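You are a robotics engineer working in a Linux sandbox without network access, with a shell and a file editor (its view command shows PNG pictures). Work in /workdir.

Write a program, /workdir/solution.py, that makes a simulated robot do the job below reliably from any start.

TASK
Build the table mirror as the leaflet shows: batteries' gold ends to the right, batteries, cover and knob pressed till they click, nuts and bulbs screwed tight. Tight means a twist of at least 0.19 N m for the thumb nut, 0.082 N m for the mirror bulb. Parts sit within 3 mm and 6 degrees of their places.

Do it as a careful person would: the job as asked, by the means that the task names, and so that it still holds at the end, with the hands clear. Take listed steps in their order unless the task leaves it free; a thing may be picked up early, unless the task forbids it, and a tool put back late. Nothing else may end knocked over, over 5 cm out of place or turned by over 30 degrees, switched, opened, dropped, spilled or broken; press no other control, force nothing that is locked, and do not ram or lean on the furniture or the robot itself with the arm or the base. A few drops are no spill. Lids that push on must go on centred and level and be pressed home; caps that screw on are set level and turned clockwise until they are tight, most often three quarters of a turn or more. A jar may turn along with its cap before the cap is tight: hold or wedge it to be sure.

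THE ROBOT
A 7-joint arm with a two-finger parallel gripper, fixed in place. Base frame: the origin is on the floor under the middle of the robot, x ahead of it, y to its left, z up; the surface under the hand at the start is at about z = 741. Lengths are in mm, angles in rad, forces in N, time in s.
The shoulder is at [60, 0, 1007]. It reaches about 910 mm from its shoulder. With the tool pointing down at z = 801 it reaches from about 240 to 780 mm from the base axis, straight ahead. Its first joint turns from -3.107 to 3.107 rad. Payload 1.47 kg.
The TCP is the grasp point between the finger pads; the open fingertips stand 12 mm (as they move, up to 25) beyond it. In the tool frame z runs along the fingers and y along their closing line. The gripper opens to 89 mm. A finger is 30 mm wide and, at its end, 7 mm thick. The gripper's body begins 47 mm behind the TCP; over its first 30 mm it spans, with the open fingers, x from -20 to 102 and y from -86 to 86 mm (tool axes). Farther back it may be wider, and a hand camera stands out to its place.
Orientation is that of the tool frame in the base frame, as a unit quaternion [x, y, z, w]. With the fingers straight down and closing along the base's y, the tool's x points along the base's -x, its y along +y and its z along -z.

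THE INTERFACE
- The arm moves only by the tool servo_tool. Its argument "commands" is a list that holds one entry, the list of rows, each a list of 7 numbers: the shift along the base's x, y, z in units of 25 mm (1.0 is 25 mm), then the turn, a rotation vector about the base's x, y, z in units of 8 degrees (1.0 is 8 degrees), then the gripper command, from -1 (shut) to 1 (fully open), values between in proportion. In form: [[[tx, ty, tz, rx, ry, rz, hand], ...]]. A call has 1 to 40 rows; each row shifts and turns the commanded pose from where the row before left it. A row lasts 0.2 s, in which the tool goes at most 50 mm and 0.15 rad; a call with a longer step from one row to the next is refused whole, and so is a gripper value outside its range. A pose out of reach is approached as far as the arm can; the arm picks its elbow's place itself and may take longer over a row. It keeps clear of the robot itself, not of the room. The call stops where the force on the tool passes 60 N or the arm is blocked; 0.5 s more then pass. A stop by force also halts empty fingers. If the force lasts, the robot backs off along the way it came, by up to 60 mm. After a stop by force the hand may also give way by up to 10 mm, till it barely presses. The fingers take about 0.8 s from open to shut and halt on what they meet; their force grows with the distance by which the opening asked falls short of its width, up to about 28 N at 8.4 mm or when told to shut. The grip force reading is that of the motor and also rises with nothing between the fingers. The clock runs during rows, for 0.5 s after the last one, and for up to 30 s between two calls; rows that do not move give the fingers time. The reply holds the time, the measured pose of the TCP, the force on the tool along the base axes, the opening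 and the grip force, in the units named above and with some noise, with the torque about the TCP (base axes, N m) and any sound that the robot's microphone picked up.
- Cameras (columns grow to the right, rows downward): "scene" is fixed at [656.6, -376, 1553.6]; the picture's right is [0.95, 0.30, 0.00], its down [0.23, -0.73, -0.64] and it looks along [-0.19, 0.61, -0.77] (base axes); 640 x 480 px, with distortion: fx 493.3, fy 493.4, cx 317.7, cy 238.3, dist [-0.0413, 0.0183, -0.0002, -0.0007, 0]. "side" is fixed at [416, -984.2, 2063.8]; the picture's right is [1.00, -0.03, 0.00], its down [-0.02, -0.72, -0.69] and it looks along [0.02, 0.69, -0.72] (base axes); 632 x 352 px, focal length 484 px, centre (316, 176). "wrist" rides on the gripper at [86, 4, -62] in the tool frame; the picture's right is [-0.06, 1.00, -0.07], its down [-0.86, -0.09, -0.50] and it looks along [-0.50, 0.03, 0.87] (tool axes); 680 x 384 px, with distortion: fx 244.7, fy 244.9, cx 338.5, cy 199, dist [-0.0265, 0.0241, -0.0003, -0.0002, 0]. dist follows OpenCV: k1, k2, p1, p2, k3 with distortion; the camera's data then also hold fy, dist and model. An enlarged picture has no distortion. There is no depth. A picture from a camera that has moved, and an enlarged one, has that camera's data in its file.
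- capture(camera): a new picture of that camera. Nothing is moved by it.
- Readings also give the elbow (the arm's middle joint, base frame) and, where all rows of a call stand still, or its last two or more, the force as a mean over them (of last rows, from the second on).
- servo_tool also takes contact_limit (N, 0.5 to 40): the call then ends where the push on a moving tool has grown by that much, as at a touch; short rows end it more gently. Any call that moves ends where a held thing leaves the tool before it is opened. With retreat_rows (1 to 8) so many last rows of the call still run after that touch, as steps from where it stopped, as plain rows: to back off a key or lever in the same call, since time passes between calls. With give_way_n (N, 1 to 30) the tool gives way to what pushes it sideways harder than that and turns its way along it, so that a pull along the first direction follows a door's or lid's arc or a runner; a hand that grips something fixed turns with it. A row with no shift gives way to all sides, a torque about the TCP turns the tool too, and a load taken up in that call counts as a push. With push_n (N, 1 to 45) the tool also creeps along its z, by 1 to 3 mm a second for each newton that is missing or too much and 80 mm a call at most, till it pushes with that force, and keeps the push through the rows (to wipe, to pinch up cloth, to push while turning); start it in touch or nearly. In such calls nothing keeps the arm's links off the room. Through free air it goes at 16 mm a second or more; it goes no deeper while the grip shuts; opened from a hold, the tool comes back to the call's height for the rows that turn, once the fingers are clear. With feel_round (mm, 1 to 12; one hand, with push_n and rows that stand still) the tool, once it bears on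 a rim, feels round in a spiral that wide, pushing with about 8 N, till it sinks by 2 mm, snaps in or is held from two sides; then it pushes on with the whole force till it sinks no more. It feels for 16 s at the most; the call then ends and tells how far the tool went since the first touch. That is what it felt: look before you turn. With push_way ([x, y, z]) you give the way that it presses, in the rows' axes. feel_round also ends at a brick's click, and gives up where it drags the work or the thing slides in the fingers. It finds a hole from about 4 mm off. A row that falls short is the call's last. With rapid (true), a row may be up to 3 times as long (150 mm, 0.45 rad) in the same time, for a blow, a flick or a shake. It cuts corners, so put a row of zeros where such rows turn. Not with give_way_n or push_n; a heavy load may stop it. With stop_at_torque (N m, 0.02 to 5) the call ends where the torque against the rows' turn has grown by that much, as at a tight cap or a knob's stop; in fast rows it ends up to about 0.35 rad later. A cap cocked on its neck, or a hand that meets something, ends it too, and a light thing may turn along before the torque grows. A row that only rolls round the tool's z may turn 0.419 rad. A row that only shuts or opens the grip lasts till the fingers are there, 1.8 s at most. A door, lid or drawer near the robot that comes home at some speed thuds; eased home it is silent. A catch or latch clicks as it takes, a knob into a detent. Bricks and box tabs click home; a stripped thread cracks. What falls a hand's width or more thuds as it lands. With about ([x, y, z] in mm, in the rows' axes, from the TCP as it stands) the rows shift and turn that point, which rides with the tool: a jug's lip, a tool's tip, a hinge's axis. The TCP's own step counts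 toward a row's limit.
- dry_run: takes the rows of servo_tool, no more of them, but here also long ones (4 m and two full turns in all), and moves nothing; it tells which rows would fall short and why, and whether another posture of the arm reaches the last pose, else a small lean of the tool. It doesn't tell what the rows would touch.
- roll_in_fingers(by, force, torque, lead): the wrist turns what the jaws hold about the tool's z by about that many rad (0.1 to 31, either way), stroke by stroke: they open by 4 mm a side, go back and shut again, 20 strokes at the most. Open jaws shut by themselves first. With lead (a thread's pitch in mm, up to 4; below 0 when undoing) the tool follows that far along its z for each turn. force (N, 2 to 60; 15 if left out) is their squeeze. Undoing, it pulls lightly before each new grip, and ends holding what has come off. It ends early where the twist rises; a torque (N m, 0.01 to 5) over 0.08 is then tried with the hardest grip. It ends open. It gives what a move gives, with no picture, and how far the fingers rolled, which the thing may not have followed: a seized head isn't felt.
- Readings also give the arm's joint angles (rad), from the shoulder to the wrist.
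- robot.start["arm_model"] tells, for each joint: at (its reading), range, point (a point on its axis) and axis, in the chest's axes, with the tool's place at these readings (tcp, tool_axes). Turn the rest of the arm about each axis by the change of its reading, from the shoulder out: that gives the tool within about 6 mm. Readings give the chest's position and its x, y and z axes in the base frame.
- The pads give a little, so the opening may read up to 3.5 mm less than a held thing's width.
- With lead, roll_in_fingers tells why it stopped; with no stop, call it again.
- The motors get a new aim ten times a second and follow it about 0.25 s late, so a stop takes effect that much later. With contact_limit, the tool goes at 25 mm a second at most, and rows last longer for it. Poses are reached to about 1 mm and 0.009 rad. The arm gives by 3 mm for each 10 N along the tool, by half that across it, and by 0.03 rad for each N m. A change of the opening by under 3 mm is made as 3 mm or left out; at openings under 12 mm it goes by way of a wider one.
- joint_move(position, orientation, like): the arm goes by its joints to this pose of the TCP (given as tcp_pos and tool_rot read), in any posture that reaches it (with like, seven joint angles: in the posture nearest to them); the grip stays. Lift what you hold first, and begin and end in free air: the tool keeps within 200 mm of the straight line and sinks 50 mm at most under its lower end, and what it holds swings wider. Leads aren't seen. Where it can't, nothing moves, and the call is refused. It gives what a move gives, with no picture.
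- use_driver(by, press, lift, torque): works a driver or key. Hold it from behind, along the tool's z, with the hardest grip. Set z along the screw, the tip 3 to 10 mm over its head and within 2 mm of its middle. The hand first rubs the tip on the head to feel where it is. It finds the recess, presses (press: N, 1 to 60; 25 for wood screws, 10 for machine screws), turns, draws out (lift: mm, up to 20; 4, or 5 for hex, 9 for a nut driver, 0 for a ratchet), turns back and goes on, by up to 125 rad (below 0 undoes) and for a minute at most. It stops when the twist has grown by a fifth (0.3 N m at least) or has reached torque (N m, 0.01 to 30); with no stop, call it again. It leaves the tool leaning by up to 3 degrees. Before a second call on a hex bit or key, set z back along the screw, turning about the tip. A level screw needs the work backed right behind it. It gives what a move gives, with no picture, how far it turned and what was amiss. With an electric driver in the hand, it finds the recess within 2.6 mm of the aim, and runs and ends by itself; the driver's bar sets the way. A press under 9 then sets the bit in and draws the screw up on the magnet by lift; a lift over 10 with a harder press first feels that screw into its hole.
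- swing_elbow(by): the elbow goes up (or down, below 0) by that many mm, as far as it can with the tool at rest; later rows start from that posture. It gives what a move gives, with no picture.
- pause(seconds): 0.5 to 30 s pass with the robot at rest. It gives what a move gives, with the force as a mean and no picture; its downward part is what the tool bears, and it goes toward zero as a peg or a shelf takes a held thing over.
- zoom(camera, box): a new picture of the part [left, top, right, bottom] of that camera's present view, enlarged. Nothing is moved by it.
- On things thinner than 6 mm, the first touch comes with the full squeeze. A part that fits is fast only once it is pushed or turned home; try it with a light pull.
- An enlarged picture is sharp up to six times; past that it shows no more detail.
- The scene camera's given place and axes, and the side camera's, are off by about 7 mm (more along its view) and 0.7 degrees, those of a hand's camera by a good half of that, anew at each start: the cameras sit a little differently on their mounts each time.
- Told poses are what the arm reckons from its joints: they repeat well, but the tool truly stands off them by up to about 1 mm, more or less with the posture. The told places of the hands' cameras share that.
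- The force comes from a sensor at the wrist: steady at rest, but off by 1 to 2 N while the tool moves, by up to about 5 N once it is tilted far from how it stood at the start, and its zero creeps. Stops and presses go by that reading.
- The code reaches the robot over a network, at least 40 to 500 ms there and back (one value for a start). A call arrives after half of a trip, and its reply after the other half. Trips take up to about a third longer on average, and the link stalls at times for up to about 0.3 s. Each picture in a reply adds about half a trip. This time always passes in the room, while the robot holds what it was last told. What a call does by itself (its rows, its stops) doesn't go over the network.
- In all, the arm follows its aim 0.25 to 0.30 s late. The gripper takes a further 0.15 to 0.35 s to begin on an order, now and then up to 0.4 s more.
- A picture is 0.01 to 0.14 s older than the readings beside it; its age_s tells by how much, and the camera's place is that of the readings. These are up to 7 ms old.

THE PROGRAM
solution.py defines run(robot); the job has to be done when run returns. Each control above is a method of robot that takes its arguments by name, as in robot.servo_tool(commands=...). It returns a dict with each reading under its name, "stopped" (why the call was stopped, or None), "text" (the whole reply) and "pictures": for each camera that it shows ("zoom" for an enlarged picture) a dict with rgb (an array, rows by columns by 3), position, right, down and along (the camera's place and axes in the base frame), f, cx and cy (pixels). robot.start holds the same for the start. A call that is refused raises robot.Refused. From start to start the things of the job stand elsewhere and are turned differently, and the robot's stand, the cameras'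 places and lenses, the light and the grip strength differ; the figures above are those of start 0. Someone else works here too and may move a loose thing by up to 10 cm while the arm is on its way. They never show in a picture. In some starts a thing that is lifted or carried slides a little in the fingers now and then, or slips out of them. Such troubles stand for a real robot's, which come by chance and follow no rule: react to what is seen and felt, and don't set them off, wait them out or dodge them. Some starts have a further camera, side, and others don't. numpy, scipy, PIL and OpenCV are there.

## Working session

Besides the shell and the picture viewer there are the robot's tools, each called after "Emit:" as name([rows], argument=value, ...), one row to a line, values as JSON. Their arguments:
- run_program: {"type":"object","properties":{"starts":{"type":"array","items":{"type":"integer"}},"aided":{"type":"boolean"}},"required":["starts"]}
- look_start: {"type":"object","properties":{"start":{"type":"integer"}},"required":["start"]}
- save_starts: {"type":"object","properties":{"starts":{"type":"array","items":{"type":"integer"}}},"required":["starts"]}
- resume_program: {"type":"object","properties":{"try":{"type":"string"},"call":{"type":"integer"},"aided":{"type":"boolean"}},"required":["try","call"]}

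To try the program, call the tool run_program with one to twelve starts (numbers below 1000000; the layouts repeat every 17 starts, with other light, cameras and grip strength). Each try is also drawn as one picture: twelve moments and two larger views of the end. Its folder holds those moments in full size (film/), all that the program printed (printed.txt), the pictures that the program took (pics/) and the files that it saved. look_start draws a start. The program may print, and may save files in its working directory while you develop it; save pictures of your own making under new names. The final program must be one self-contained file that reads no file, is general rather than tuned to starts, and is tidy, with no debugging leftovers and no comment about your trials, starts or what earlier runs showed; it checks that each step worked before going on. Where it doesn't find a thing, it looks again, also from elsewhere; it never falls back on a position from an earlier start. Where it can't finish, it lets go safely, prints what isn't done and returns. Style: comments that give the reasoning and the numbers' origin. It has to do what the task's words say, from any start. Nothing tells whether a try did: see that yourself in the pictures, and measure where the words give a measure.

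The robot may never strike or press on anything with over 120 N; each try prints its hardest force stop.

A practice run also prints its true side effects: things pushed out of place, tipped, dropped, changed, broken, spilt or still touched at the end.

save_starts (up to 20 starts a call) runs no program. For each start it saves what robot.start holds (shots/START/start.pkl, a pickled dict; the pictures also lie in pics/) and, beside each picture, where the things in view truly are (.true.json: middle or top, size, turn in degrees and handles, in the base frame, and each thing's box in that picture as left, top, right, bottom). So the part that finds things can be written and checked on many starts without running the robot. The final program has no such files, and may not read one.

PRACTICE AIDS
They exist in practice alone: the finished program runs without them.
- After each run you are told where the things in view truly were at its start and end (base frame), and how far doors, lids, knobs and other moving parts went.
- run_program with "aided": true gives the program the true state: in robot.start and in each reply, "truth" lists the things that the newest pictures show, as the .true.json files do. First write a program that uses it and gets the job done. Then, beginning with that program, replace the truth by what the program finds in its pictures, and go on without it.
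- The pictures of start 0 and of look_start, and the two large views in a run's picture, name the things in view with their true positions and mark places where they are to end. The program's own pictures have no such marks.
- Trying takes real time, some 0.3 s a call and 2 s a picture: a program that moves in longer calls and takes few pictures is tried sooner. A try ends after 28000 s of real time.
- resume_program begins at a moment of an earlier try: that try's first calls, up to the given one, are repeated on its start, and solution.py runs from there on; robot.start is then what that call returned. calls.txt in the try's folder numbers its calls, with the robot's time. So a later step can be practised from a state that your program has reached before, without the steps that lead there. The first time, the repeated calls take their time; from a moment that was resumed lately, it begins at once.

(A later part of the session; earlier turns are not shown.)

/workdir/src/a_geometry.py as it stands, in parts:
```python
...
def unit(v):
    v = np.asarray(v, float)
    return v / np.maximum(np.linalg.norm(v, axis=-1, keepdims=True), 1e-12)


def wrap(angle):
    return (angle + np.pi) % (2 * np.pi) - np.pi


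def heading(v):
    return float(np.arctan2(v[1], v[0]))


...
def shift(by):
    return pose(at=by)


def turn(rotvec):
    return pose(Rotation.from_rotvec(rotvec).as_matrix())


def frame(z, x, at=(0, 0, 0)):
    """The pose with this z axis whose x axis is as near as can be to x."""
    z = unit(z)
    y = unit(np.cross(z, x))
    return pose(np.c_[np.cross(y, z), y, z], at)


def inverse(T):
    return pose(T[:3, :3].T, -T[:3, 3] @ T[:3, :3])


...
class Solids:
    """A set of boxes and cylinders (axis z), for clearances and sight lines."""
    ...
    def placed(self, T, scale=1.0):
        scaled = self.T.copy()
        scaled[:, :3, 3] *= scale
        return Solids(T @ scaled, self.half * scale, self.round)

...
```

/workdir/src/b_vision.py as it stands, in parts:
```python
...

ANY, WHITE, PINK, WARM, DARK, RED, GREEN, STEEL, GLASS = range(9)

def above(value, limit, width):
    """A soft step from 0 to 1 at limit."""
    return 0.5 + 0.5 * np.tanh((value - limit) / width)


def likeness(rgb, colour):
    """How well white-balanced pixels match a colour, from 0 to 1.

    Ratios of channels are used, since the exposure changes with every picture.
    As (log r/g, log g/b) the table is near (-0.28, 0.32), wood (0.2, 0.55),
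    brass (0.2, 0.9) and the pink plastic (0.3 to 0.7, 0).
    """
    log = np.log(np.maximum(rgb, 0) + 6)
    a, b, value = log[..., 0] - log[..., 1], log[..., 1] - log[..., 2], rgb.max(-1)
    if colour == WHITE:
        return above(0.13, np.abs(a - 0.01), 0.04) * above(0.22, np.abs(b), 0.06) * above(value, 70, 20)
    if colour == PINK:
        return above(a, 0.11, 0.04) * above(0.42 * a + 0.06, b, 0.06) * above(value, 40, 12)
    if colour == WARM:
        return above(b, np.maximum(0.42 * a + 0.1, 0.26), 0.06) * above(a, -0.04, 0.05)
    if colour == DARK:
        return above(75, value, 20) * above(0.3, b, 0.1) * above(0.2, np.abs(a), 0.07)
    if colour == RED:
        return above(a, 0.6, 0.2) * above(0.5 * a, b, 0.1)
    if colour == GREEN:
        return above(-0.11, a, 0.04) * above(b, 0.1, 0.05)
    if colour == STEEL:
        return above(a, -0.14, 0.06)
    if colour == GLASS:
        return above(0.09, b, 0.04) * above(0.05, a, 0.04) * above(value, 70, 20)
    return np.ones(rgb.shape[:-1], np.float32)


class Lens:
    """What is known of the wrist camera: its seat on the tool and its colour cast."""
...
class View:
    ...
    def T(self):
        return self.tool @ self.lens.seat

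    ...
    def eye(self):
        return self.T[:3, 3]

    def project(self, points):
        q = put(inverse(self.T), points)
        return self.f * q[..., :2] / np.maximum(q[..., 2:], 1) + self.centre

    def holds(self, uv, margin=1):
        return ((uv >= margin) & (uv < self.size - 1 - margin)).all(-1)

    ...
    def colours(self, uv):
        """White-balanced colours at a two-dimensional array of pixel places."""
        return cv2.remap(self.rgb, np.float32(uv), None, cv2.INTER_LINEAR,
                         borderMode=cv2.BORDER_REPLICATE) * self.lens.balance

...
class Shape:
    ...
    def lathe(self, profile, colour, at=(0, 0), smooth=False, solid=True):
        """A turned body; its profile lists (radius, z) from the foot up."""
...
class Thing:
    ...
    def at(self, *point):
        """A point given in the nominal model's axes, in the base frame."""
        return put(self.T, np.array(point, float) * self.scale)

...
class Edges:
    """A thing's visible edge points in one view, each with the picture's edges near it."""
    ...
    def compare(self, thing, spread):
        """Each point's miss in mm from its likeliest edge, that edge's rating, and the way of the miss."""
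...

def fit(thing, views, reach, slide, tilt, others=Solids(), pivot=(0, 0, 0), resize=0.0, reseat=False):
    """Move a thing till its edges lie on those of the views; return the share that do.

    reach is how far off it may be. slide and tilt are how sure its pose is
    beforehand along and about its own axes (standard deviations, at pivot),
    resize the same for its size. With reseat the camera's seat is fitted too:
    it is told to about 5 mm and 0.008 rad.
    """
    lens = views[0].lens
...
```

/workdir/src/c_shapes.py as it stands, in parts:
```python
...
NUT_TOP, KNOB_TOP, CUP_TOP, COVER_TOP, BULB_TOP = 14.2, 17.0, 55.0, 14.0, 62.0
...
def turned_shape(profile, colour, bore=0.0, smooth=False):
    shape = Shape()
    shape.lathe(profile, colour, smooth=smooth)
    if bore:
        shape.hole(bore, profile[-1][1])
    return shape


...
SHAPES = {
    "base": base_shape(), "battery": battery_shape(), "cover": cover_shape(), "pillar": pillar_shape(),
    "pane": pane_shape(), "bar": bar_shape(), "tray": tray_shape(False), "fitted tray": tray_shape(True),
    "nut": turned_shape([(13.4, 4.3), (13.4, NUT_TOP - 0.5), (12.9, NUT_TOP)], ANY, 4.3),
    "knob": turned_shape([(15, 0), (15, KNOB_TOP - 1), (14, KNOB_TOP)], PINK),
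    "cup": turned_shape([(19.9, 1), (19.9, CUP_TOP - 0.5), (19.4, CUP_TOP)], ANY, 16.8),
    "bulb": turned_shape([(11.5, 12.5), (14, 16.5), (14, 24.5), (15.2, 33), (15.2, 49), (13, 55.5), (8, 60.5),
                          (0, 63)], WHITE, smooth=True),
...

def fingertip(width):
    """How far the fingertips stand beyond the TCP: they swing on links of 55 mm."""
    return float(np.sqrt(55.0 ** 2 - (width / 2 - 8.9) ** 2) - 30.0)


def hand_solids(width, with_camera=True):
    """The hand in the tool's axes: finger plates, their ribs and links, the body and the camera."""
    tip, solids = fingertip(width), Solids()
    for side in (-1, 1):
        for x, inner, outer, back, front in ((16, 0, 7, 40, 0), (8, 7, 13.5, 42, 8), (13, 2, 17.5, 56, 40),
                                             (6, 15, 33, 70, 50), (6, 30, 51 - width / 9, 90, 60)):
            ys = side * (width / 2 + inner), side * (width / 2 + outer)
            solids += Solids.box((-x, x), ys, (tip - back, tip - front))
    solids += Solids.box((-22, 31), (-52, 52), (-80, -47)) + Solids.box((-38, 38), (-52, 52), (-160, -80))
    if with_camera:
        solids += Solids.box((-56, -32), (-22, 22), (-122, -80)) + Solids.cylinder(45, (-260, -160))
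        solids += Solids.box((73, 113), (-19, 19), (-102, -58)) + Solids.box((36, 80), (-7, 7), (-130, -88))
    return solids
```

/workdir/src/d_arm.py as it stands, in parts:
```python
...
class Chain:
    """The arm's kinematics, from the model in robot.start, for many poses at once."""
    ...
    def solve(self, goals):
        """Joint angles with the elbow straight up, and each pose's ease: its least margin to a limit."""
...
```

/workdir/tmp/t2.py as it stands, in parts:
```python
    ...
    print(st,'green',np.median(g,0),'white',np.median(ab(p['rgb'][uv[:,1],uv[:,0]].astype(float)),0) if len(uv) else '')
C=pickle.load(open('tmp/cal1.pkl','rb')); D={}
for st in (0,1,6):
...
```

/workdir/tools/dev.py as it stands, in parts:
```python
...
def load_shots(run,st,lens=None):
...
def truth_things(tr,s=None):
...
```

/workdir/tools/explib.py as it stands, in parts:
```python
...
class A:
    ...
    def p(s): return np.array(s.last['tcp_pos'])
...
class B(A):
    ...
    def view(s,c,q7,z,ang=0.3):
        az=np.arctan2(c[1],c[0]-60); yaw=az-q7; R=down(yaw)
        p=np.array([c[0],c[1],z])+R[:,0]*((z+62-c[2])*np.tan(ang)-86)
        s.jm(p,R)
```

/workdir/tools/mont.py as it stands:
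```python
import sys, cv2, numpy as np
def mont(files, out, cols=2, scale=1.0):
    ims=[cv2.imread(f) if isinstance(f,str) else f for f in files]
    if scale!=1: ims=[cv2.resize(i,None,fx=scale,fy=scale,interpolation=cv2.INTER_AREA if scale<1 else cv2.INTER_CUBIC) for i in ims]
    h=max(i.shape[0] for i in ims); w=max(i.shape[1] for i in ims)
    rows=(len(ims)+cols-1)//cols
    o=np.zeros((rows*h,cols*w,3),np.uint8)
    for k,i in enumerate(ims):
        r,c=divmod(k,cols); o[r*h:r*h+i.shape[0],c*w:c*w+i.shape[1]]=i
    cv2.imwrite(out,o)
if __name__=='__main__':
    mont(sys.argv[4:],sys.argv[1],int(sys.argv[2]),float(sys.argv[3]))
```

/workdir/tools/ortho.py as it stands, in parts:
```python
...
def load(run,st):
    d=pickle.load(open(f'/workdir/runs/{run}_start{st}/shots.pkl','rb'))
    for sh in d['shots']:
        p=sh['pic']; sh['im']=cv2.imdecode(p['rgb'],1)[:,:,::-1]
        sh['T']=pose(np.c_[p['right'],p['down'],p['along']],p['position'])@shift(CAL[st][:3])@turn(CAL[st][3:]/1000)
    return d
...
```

View /workdir/tmp/a.png

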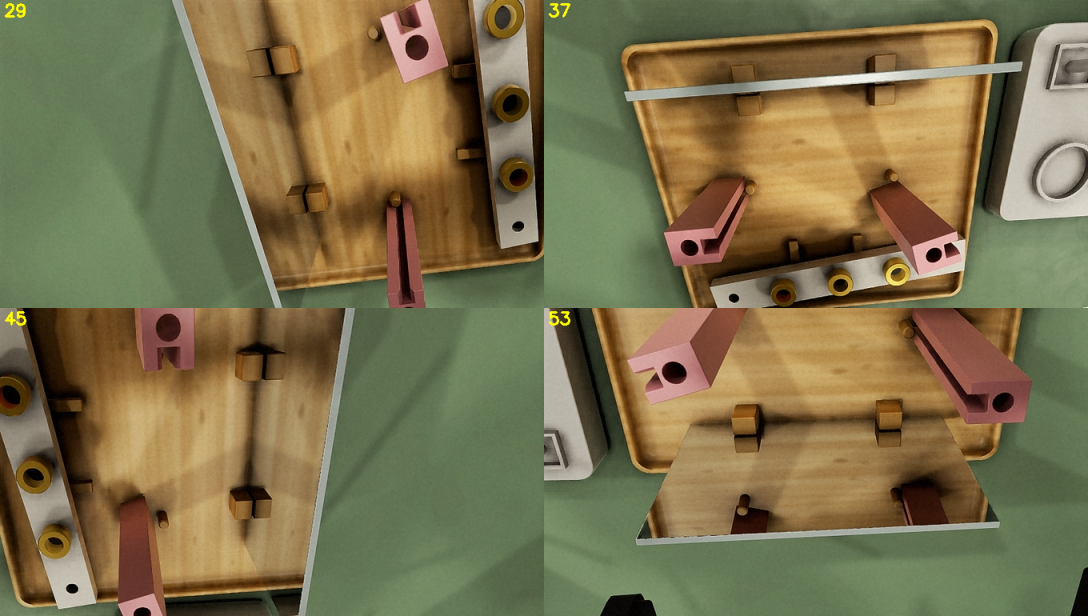

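```bash
cd /workdir && cat > tmp/t3.py <<'EOF'
exec(open('/workdir/tools/dev.py').read())
import json
for st in range(20):
    S=pickle.load(open(f'shots/{st}/start.pkl','rb')); ch=Chain(S)
    tr=json.load(open(f'shots/{st}/pics/000_scene.true.json'))['things']; b=truth_things(tr[:1])[0]; s=b.scale
    g=lambda n:[t for t in tr if t['name'].endswith(n)]
    print(st,round(s,3),b.T[:3,3],tr[0]['yaw'],'rods',[round(np.hypot(*(b.at(k*100,44,0)-ch.shoulder)[:2])) for k in(-1,1)],'pane rel',[round(np.degrees(wrap(np.radians(p['yaw'])-heading(p['centre'])))) for p in g('pane')],ch.shoulder)
for z in (780,850,940,980,1050,1090,1120):
    r=np.arange(500,760,2.); q,e=ch.solve([frame(-Z,Y,[60+x,0,z]) for x in r]); print(z,r[e>0].max(),r[e>-0.5].max(),q[e>-0.5][-1])
EOF
python3 tmp/t3.py
```

```text
0 0.946 [430. 304. 741.] -53.0 rods [533, 525] pane rel [64] [  60.     0.1 1007.1]
1 1.081 [447. 401. 742.] -40.0 rods [608, 621] pane rel [70] [  59.9     0.02 1007.1 ]
2 0.985 [530. 241. 734.] -53.0 rods [564, 594] pane rel [73] [  60.2   -0.1 1007. ]
3 1.035 [424. -83. 742.] -108.0 rods [439, 423] pane rel [56] [  60.1    -0.18 1006.9 ]
4 1.069 [453. 282. 734.] -67.0 rods [561, 519] pane rel [65] [  60.      0.01 1006.9 ]
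5 1.015 [327. 448. 739.] -19.0 rods [555, 593] pane rel [63] [  60.     -0.11 1007.1 ]
6 1.054 [417. 290. 736.] -43.0 rods [503, 529] pane rel [67] [  60.3     0.12 1006.9 ]
7 1.023 [441. 287. 741.] -126.0 rods [588, 399] pane rel [68] [  59.9     0.03 1007.  ]
8 0.977 [405. 416. 749.] -24.0 rods [566, 614] pane rel [76] [  59.9    -0.08 1007.  ]
9 1.035 [483. -35. 744.] -101.0 rods [491, 471] pane rel [69] [  59.9    -0.01 1007.  ]
10 0.973 [500. -73. 731.] -103.0 rods [504, 493] pane rel [65] [  59.9     0.22 1007.1 ]
11 1.012 [494. 230. 750.] -52.0 rods [528, 560] pane rel [64] [  60.      0.12 1007.1 ]
12 0.969 [470. 221. 741.] -82.0 rods [545, 484] pane rel [67] [  60.      0.01 1006.9 ]
13 1.05 [449. -69. 732.] -80.0 rods [418, 482] pane rel [60] [  60.      0.09 1007.  ]
14 0.973 [445. 454. 742.] -19.0 rods [609, 675] pane rel [48] [  59.9    -0.01 1007.1 ]
15 0.938 [519. -51. 736.] -97.0 rods [513, 511] pane rel [70] [  59.9   -0.1 1007. ]
16 0.992 [509. 398. 746.] -126.0 rods [707, 516] pane rel [65] [  60.      0.12 1007.  ]
17 0.946 [430. 304. 741.] -53.0 rods [533, 525] pane rel [64] [  60.1    -0.13 1006.9 ]
18 1.081 [447. 401. 742.] -40.0 rods [607, 621] pane rel [70] [  60.1     0.02 1006.9 ]
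19 0.985 [530. 241. 734.] -53.0 rods [564, 595] pane rel [73] [  59.9    0.  1007.1]
780 720.0 726.0 [ 0.    1.36  0.    0.4   0.    1.38 -1.57]
850 714.0 720.0 [ 0.    1.26  0.    0.4   0.    1.48 -1.57]
940 696.0 700.0 [ 0.    1.11  0.    0.4   0.    1.63 -1.57]
980 682.0 688.0 [ 0.    1.05  0.    0.4   0.    1.69 -1.57]
1050 652.0 658.0 [ 0.    0.93  0.    0.4   0.    1.81 -1.57]
1090 630.0 636.0 [ 0.    0.86  0.    0.4   0.    1.88 -1.57]
1120 612.0 618.0 [ 0.    0.81  0.    0.4   0.    1.93 -1.57]
```

Emit:
save_starts(starts=[33,50,67,84,31,48,65])

```text
shots/33: start.pkl, pics/000_scene.true.json, pics/000_wrist.true.json, pics/000_side.true.json
shots/50: start.pkl, pics/000_scene.true.json, pics/000_wrist.true.json, pics/000_side.true.json
shots/67: start.pkl, pics/000_scene.true.json, pics/000_wrist.true.json, pics/000_side.true.json
shots/84: start.pkl, pics/000_scene.true.json, pics/000_wrist.true.json, pics/000_side.true.json
shots/31: start.pkl, pics/000_scene.true.json, pics/000_wrist.true.json, pics/000_side.true.json
shots/48: start.pkl, pics/000_scene.true.json, pics/000_wrist.true.json, pics/000_side.true.json
shots/65: start.pkl, pics/000_scene.true.json, pics/000_wrist.true.json, pics/000_side.true.json
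```

```bash
cd /workdir && python3 - <<'EOF'
import json
for st in (16,33,50,67,84,14,31,48,65):
    tr=json.load(open(f'shots/{st}/pics/000_scene.true.json'))['things']
    print(st,[(t['name'].split()[-1],*map(int,t['centre']),int(t['yaw'])) for t in tr if t['name'].split()[-1] in('base','pane','battery')])
EOF
python3 tools/mont.py tmp/a.png 2 1 shots/16/pics/000_scene.png shots/14/pics/000_scene.png shots/16/pics/000_wrist.png shots/14/pics/000_wrist.png
```

```text
16 [('base', 509, 398, 842, -126), ('pane', 281, 635, 813, 131), ('battery', 610, 227, 762, 146), ('battery', 585, 189, 758, 70)]
33 [('base', 509, 398, 842, -126), ('pane', 281, 635, 813, 131), ('battery', 610, 227, 762, 146), ('battery', 585, 189, 758, 70)]
50 [('base', 509, 398, 842, -126), ('pane', 281, 635, 813, 131), ('battery', 610, 227, 762, 146), ('battery', 585, 189, 758, 70)]
67 [('base', 509, 398, 842, -126), ('pane', 281, 635, 813, 131), ('battery', 610, 227, 762, 146), ('battery', 585, 189, 758, 70)]
84 [('base', 509, 398, 842, -126), ('pane', 281, 635, 813, 131), ('battery', 610, 226, 762, 146), ('battery', 585, 189, 758, 70)]
14 [('base', 445, 454, 836, -19), ('pane', 231, 643, 807, 118), ('battery', 549, 202, 758, 141), ('battery', 521, 169, 754, 72)]
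31 [('base', 445, 454, 836, -19), ('pane', 231, 643, 807, 118), ('battery', 549, 202, 758, 141), ('battery', 521, 169, 754, 72)]
48 [('base', 445, 454, 836, -19), ('pane', 231, 643, 807, 118), ('battery', 549, 203, 758, 141), ('battery', 521, 169, 754, 72)]
65 [('base', 445, 454, 836, -19), ('pane', 231, 643, 807, 118), ('battery', 549, 202, 758, 141), ('battery', 521, 169, 754, 72)]
```

View /workdir/tmp/a.png

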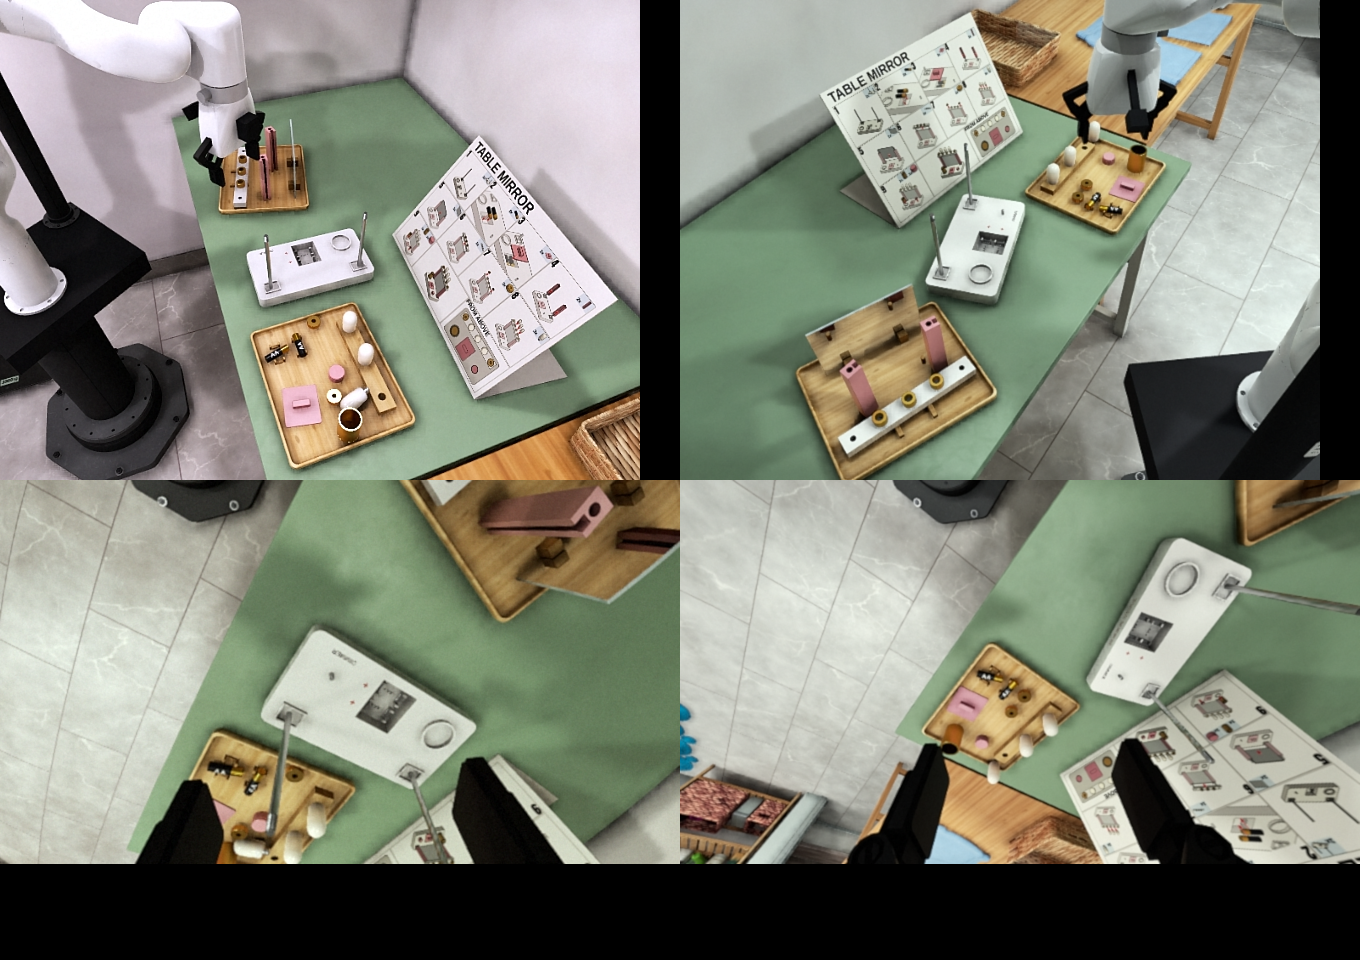

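```bash
cd /workdir && python3 - <<'EOF'
import re
p='src/b_vision.py'; s=open(p).read()
s=s.replace("ANY, WHITE, PINK, WARM, DARK, RED, GREEN, STEEL, GLASS = range(9)","ANY, WHITE, CREAM, PINK, WARM, DARK, RED, STEEL, GLASS = range(9)")
a=s.index('    As (log r/g'); b=s.index('    if colour == RED')
s=s[:a]+'''    As (log r/g, log g/b) the table is near (-0.17, 0.22), wood (0.27, 0.46),
    brass (0.27, 0.85), the bulbs (0.03, 0.1) and the pink plastic (0.2 to 0.7, 0.1).
    """
    log = np.log(np.maximum(rgb, 0) + 6)
    a, b, value = log[..., 0] - log[..., 1], log[..., 1] - log[..., 2], rgb.max(-1)
    if colour == WHITE:
        return above(0.12, np.abs(a - 0.02), 0.04) * above(0.2, np.abs(b), 0.06) * above(value, 70, 20)
    if colour == CREAM:
        return above(0.14, np.abs(a - 0.04), 0.04) * above(0.3, np.abs(b), 0.07) * above(value, 65, 20)
    if colour == PINK:
        return above(a, 0.11, 0.04) * above(0.42 * a + 0.11, b, 0.06) * above(value, 35, 12)
    if colour == WARM:
        return above(b, np.maximum(0.42 * a + 0.12, 0.24), 0.06) * above(a, 0.03, 0.05)
    if colour == DARK:
        return above(70, value, 25)
'''+s[b:]
s=s.replace('''    if colour == GREEN:
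        return above(-0.11, a, 0.04) * above(b, 0.1, 0.05)
''','')
a=s.index('def fit(')
s=s[:a]+'''def fit(thing, views, reach, slide, tilt, others=Solids(), about=None, resize=0.0, reseat=False):
    """Move a thing till its edges lie on those of the views; return the share that do.

    reach is how far off it may be. slide and tilt tell how sure its pose is
    beforehand (standard deviations) along and round the axes of the frame
    about, by default its own; resize is the same for its size. With reseat the
    camera's seat is fitted too: it is told to about 5 mm and 0.008 rad.
    """
    lens = views[0].lens
    doubt = np.r_[np.ones(3) * slide, np.ones(3) * tilt, resize, np.repeat([5, 0.008], 3) * reseat]
    about = thing.T if about is None else about
    relative, gone, share = inverse(about) @ thing.T, np.zeros(13), 0.0
    for search in (reach, max(reach / 3, 0.9), 0.9)[:3 if reach > 2.7 else 2]:
        sets = [edges for view in views if (edges := Edges(thing, view, search, others)).count > 3]
        if not sets:
            return 0.0
        for spread in np.maximum(search * np.array([0.6, 0.5, 0.4, 0.3, 0.22, 0.22]), 0.25):
            normal_matrix, pull = np.eye(13), -gone
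            for edges in sets:
                miss, rating, way = edges.compare(thing, spread)
                own, arm = way @ about[:3, :3], put(relative, edges.model * thing.scale)
                seen, sight = way @ edges.view.T[:3, :3], put(inverse(edges.view.T) @ about, arm)
                J = np.c_[own, np.cross(arm, own), (arm * own).sum(1), -seen, -np.cross(sight, seen)] * doubt
                # Errors of neighbouring points go together: a view counts as 40 points at the most.
                error = np.maximum(spread, edges.mm) / 2
                weight = rating * edges.weight * min(1, 40 / edges.count) / error ** 2
                normal_matrix += J.T @ (J * weight[:, None])
                pull = pull + J.T @ (miss * weight)
            change = np.linalg.solve(normal_matrix, pull)
            gone += change
            change *= doubt
            about = about @ shift(change[:3]) @ turn(change[3:6])
            thing.T, thing.scale = about @ relative, thing.scale * (1 + change[6])
            lens.seat = lens.seat @ shift(change[7:10]) @ turn(change[10:])
        met = sum((edges.weight * np.minimum(edges.compare(thing, 0.45)[1] / 0.2, 1)).sum() for edges in sets)
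        share = met / sum(edges.weight.sum() for edges in sets)
    return float(share)
'''
open(p,'w').write(s)
p='src/c_shapes.py'; s=open(p).read()
s=s.replace("Solids.box((73, 113), (-19, 19), (-102, -58)) + Solids.box((36, 80), (-7, 7), (-130, -88))",
"Solids.box(*[(-17, 17)] * 3).placed(shift([95, 0, -81]) @ turn(-0.52 * Y))\n        solids += Solids.box((36, 90), (-7, 7), (-130, -88))")
open(p,'w').write(s)
EOF
cat > tmp/t4.py <<'EOF'
exec(open('/workdir/tools/dev.py').read())
C=pickle.load(open('tmp/cal1.pkl','rb')); ims=[]
for st in (0,1,6):
    lens=Lens(C[st][0]); lens.seat=C[st][1]; lens.balance=C[st][2]
    d,_,V=load_shots('004',st,lens); th=truth_things(d['truth'],C[st][4])
    for t in th:
        if t.kind!='bulb' or abs(t.T[2,2])>0.5: continue
        vs=[v for v in V if v.tag=='bulb' and v.holds(v.project(t.at(0,0,31)),120)]
        sh=fit(t,vs,4,3,(0.1,0.1,0)); print(st,sh,t.T[:3,2],(t.at(0,0,31)[2]-C[st][3][2,3])/t.scale,len(vs))
        vs.sort(key=lambda v:abs(unit(v.eye-t.at(0,0,31))@t.T[:3,2]))
        for v in vs[:1]:
            n=unit(np.cross(t.T[:3,2],v.eye-t.at(0,0,31)))
            zz,rr=np.meshgrid(np.arange(-5,68,0.1),np.arange(-20,20,0.1))
            P=t.T[:3,3]+(zz[...,None]*t.T[:3,2]+rr[...,None]*n)*t.scale
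            im=np.clip(v.colours(v.project(P)),0,255).astype(np.uint8)[:,:,::-1].copy()
            for z in range(0,66,5):
                for r in range(-15,16,5): cv2.circle(im,((z+5)*10,(r+20)*10),2 if z%10==0 else 1,(255,0,0),-1)
            for c,r,*_ in t.shape.rings:
                for k in (-1,1): cv2.circle(im,(int((c[2]+5)*10),int((k*r+20)*10)),2,(0,0,255),-1)
            cv2.putText(im,'%.2f'%(unit(v.eye-t.at(0,0,31))@t.T[:3,2]),(5,20),0,0.7,(0,255,255),2)
            ims.append(im)
mont(ims[:4],'tmp/a.png',2)
EOF
python3 tmp/t4.py
```

```text
0 0.6226244911013783 [-0.75  0.66  0.1 ] 12.777253141946112 4
1 0.330564303584681 [-0.85 -0.52 -0.01] 17.455098919893107 4
6 0.5528197144653884 [ 0.74 -0.67 -0.01] 17.838693031576717 4
6 0.589809305121322 [-0.64  0.77  0.02] 12.450130353303386 4
```

View /workdir/tmp/a.png

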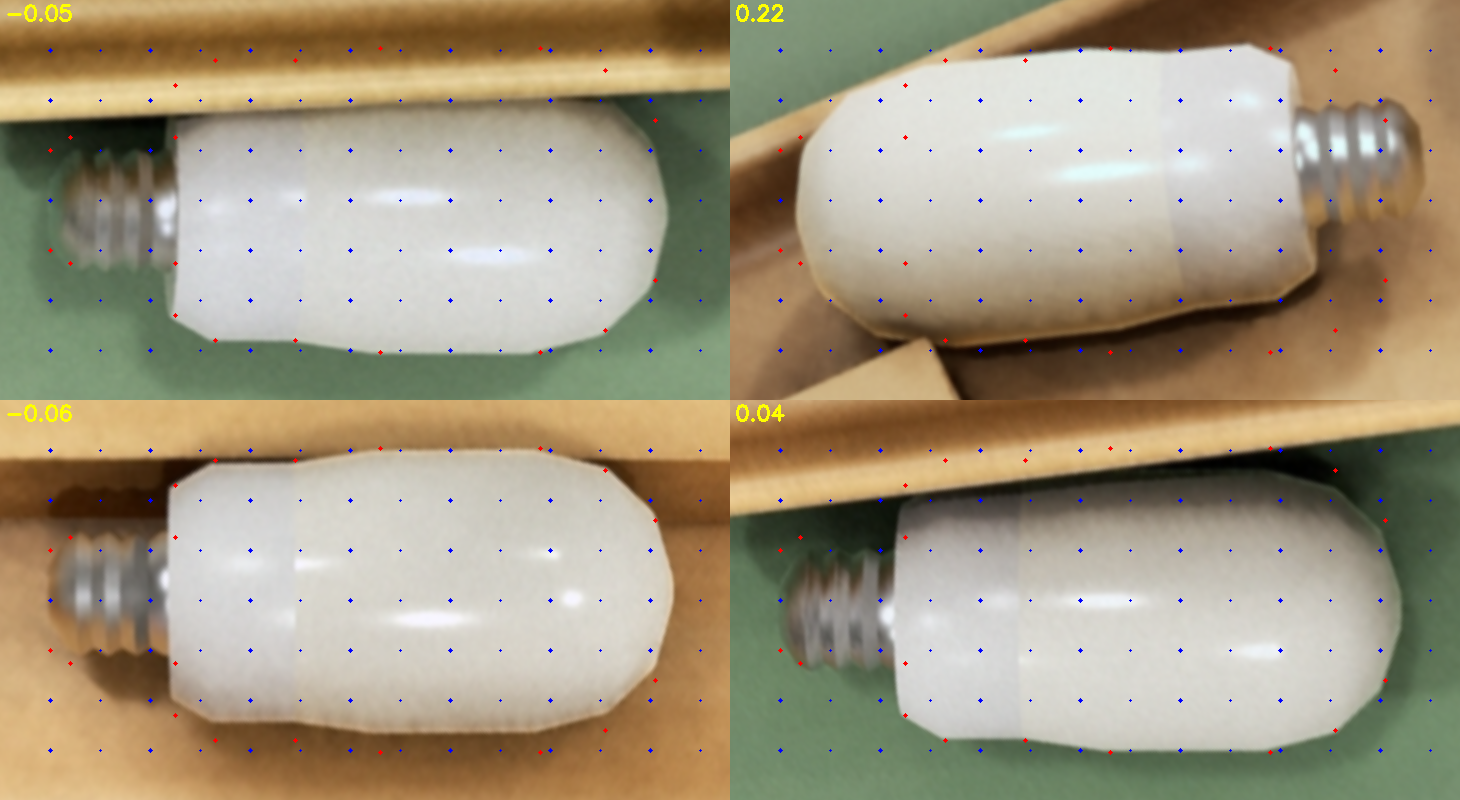

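```bash
cd /workdir && python3 - <<'EOF'
p='src/c_shapes.py'; s=open(p).read()
a=s.index('    "bulb": turned'); b=s.index('def fingertip')
s=s[:a]+'''    "bulb": turned_shape([(10.6, 12), (13, 16), (13, 24.5), (14, 32), (14, 48), (12.1, 55), (7, 60.1),
                          (0, BULB_TOP)], CREAM, smooth=True),
}
SHAPES["bulb"].lathe([(3.5, 0.3), (5.7, 2.5), (5.7, 12)], ANY, smooth=True)


'''+s[b:]
open(p,'w').write(s)
EOF
python3 tmp/t4.py; python3 tools/refine.py bulb battery nut knob cup cover 2>&1 | tail -90
python3 - <<'EOF'
import json,glob
for st in range(17):
    for f in sorted(glob.glob(f'/workdir/shots/{st}/pics/*.true.json')):
        L=[t for t in json.load(open(f))['things'] if 'leaf' in t['name']]
        if L: print(st,{k:v for k,v in L[0].items() if k not in('name','box')}); break
EOF
```

```text
0 0.8428451161607771 [-0.71  0.7   0.05] 13.779652848322565 4
1 0.42114728366582993 [-0.84 -0.54 -0.02] 18.118716393220858 4
6 0.9275034012603829 [ 0.74 -0.67  0.01] 19.437580471435947 4
6 0.8339038057056216 [-0.62  0.78  0.01] 13.507770332986542 4
0 cup 1.0 [-0.24 -1.29 -0.14] z 5.0
0 battery 0.95 [-0.61 -0.8   0.  ] z 15.75
0 battery 0.97 [-0.56 -1.49 -0.05] z 11.45
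0 cover 0.99 [-0.31 -0.82 -0.15] z 5.0
0 nut 1.0 [-0.48 -0.97 -0.14] z 5.0
0 nut 1.0 [-0.54 -0.29 -0.14] z 5.0
0 bulb 0.95 [-0.1  -0.31  0.22] z 8.56
0 bulb 0.84 [-1.95 -1.44 -0.82] z 12.76
0 bulb 0.87 [ 0.04 -1.34  0.22] z 8.56
0 knob 0.9 [-0.02 -1.02 -0.14] z 5.0
1 cup 1.0 [-0.55  0.34  0.34] z 5.0
1 battery 0.85 [ 0.44  0.63 -0.53] z 11.6
1 battery 0.91 [-0.86  0.46 -1.31] z 10.88
1 cover 0.95 [-0.59  0.01  0.34] z 4.99
1 nut 1.0 [-0.55  0.04  0.34] z 5.0
1 nut 1.0 [-0.02  0.44  0.34] z 5.0
1 bulb 0.92 [0.49 0.02 0.64] z 8.05
1 bulb 0.92 [-0.39  0.28  0.93] z 8.32
1 bulb 0.39 [ 4.27 -0.67 -0.2 ] z 18.4
1 knob 0.91 [-0.53 -0.15  0.34] z 5.0
6 cup 1.0 [ 1.02 -0.42 -0.6 ] z 5.0
6 battery 0.82 [0.28 0.21 0.13] z 12.34
6 battery 0.92 [-0.17 -0.58  0.15] z 12.36
6 cover 0.93 [ 0.3   0.02 -0.61] z 5.0
6 nut 1.0 [-0.07  0.57 -0.61] z 5.0
6 nut 1.0 [ 0.31 -0.33 -0.6 ] z 5.0
6 bulb 0.95 [ 0.02 -0.52  0.4 ] z 5.95
6 bulb 0.93 [0.7  0.14 0.04] z 18.89
6 bulb 0.82 [-0.37  0.31 -0.07] z 13.1
6 knob 0.8 [ 0.58 -0.51 -0.61] z 5.0
== cup
r 0 0 1 | 19.9  -> -0.1 0 0.2 -0 (590 1.0)
r 0 0 54.5 | 19.9  -> -0 0 0.5 -0.4 (1096 1.0)
r 0 0 55 | 19.4  -> -0 0 0 0.1 (1105 1.0)
r 0 0 55 | 16.8  -> -0 0 0 0 (990 1.0)
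c 0 0 0 | 19.9 1 19.9 54.5 -> -0.1 0 -0 0 (1000 1.0)
== battery
r 0 0 -24.3 | 7  -> 0.7 0 0.4 -0.4 (561 0.7)
r 0 0 9.3 | 7  -> 0 -0.2 -0.1 0.1 (478 0.8)
r 0 0 24.3 | 7  -> -0.2 0 0.1 -0.5 (627 1.0)
c 0 0 0 | 7 -24.3 7 9.3 -> 0.6 -0 -0 -0.2 (1724 0.9)
c 0 0 0 | 7 9.3 7 24.3 -> -0 -0 0 -0 (798 1.0)
== cover
l -28 -36 1.3 | 28 -36 1.3  -> -0 0.2 0.8 (209 0.9)
l -28 -36 2.6 | 28 -36 2.6  -> 0 0.1 -0.1 (403 1.0)
l -28 36 1.3 | 28 36 1.3  -> 0 -0.2 0 (37 1.0)
l -28 36 2.6 | 28 36 2.6  -> -0 -0.1 -0.1 (464 1.0)
l -32 -32 1.3 | -32 32 1.3  -> 0.3 0 0.7 (141 1.0)
l 32 -32 1.3 | 32 32 1.3  -> -0.2 -0 1.1 (176 1.0)
l -32 -32 2.6 | -32 32 2.6  -> 0.2 -0 0.3 (533 1.0)
l 32 -32 2.6 | 32 32 2.6  -> -0.1 -0 0.2 (467 1.0)
== nut
r 0 0 4.3 | 13.4  -> -0 -0 0.5 0.1 (1640 1.0)
r 0 0 13.7 | 13.4  -> -0 0 0.8 -0.4 (3498 1.0)
r 0 0 14.2 | 12.9  -> -0 -0 0.3 0.1 (3589 1.0)
r 0 0 14.2 | 4.3  -> -0 0 0 0 (1260 1.0)
c 0 0 0 | 13.4 4.3 13.4 13.7 -> -0 -0.4 0 -0.3 (860 1.0)
== bulb
r 0 0 12 | 10.6  -> -0.1 0 -0.1 -0.1 (483 0.6)
r 0 0 16 | 13  -> 0 0 -0 -0 (722 0.8)
r 0 0 24.5 | 13  -> 0 0.1 0.3 0.5 (203 0.8)
r 0 0 32 | 14  -> 0 -0 -0.1 0.1 (205 0.9)
r 0 0 48 | 14  -> 0 -0 -0.3 0 (419 1.0)
r 0 0 55 | 12.1  -> 0.1 -0 0.1 -0.1 (607 1.0)
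r 0 0 60.1 | 7  -> -0.1 0.1 -0.3 0.4 (158 0.7)
r 0 0 0.3 | 3.5  -> -1.5 -0.1 0.6 -0.3 (118 0.7)
r 0 0 2.5 | 5.7  -> 0.1 0.1 0.2 0.2 (213 0.8)
r 0 0 12 | 5.7  -> 0.2 -0.1 0.1 0.4 (51 1.0)
c 0 0 0 | 10.6 12 13 16 -> -0 0 -0 0 (191 0.6)
c 0 0 0 | 13 16 13 24.5 -> -0 -0 0 -0 (595 0.7)
c 0 0 0 | 13 24.5 14 32 -> -0.1 -0 -0 0.1 (508 0.8)
c 0 0 0 | 14 32 14 48 -> -0 0 0 0.1 (1185 0.9)
c 0 0 0 | 14 48 12.1 55 -> 0 0 0 0 (497 0.9)
c 0 0 0 | 12.1 55 7 60.1 -> -0.1 0 0.2 0.2 (206 0.8)
c 0 0 0 | 7 60.1 0 62 -> -0.3 0 -0 -0 (128 0.9)
c 0 0 0 | 3.5 0.3 5.7 2.5 -> -0.3 0.1 -0.1 0.1 (72 0.8)
c 0 0 0 | 5.7 2.5 5.7 12 -> 0.1 0 0 0.2 (211 0.8)
== knob
r 0 0 0 | 15  -> 0.1 -0.1 0.4 -0.1 (735 0.5)
r 0 0 16 | 15  -> 0 -0 -0.1 0 (1609 1.0)
r 0 0 17 | 14  -> 0 0 0.3 -0.2 (1606 1.0)
c 0 0 0 | 15 0 15 16 -> 0.1 0 -0 -0.1 (529 0.8)
0 {'centre': [788.0, 339.0, 874.0], 'size': [420.0, 193.0, 265.0], 'yaw': -54.0, 'tilt': 0, 'foot_top_z': [741.0, 1006.0]}
10 {'centre': [782.0, -225.0, 863.0], 'size': [420.0, 193.0, 265.0], 'yaw': -108.0, 'tilt': 0, 'foot_top_z': [731.0, 996.0]}
```

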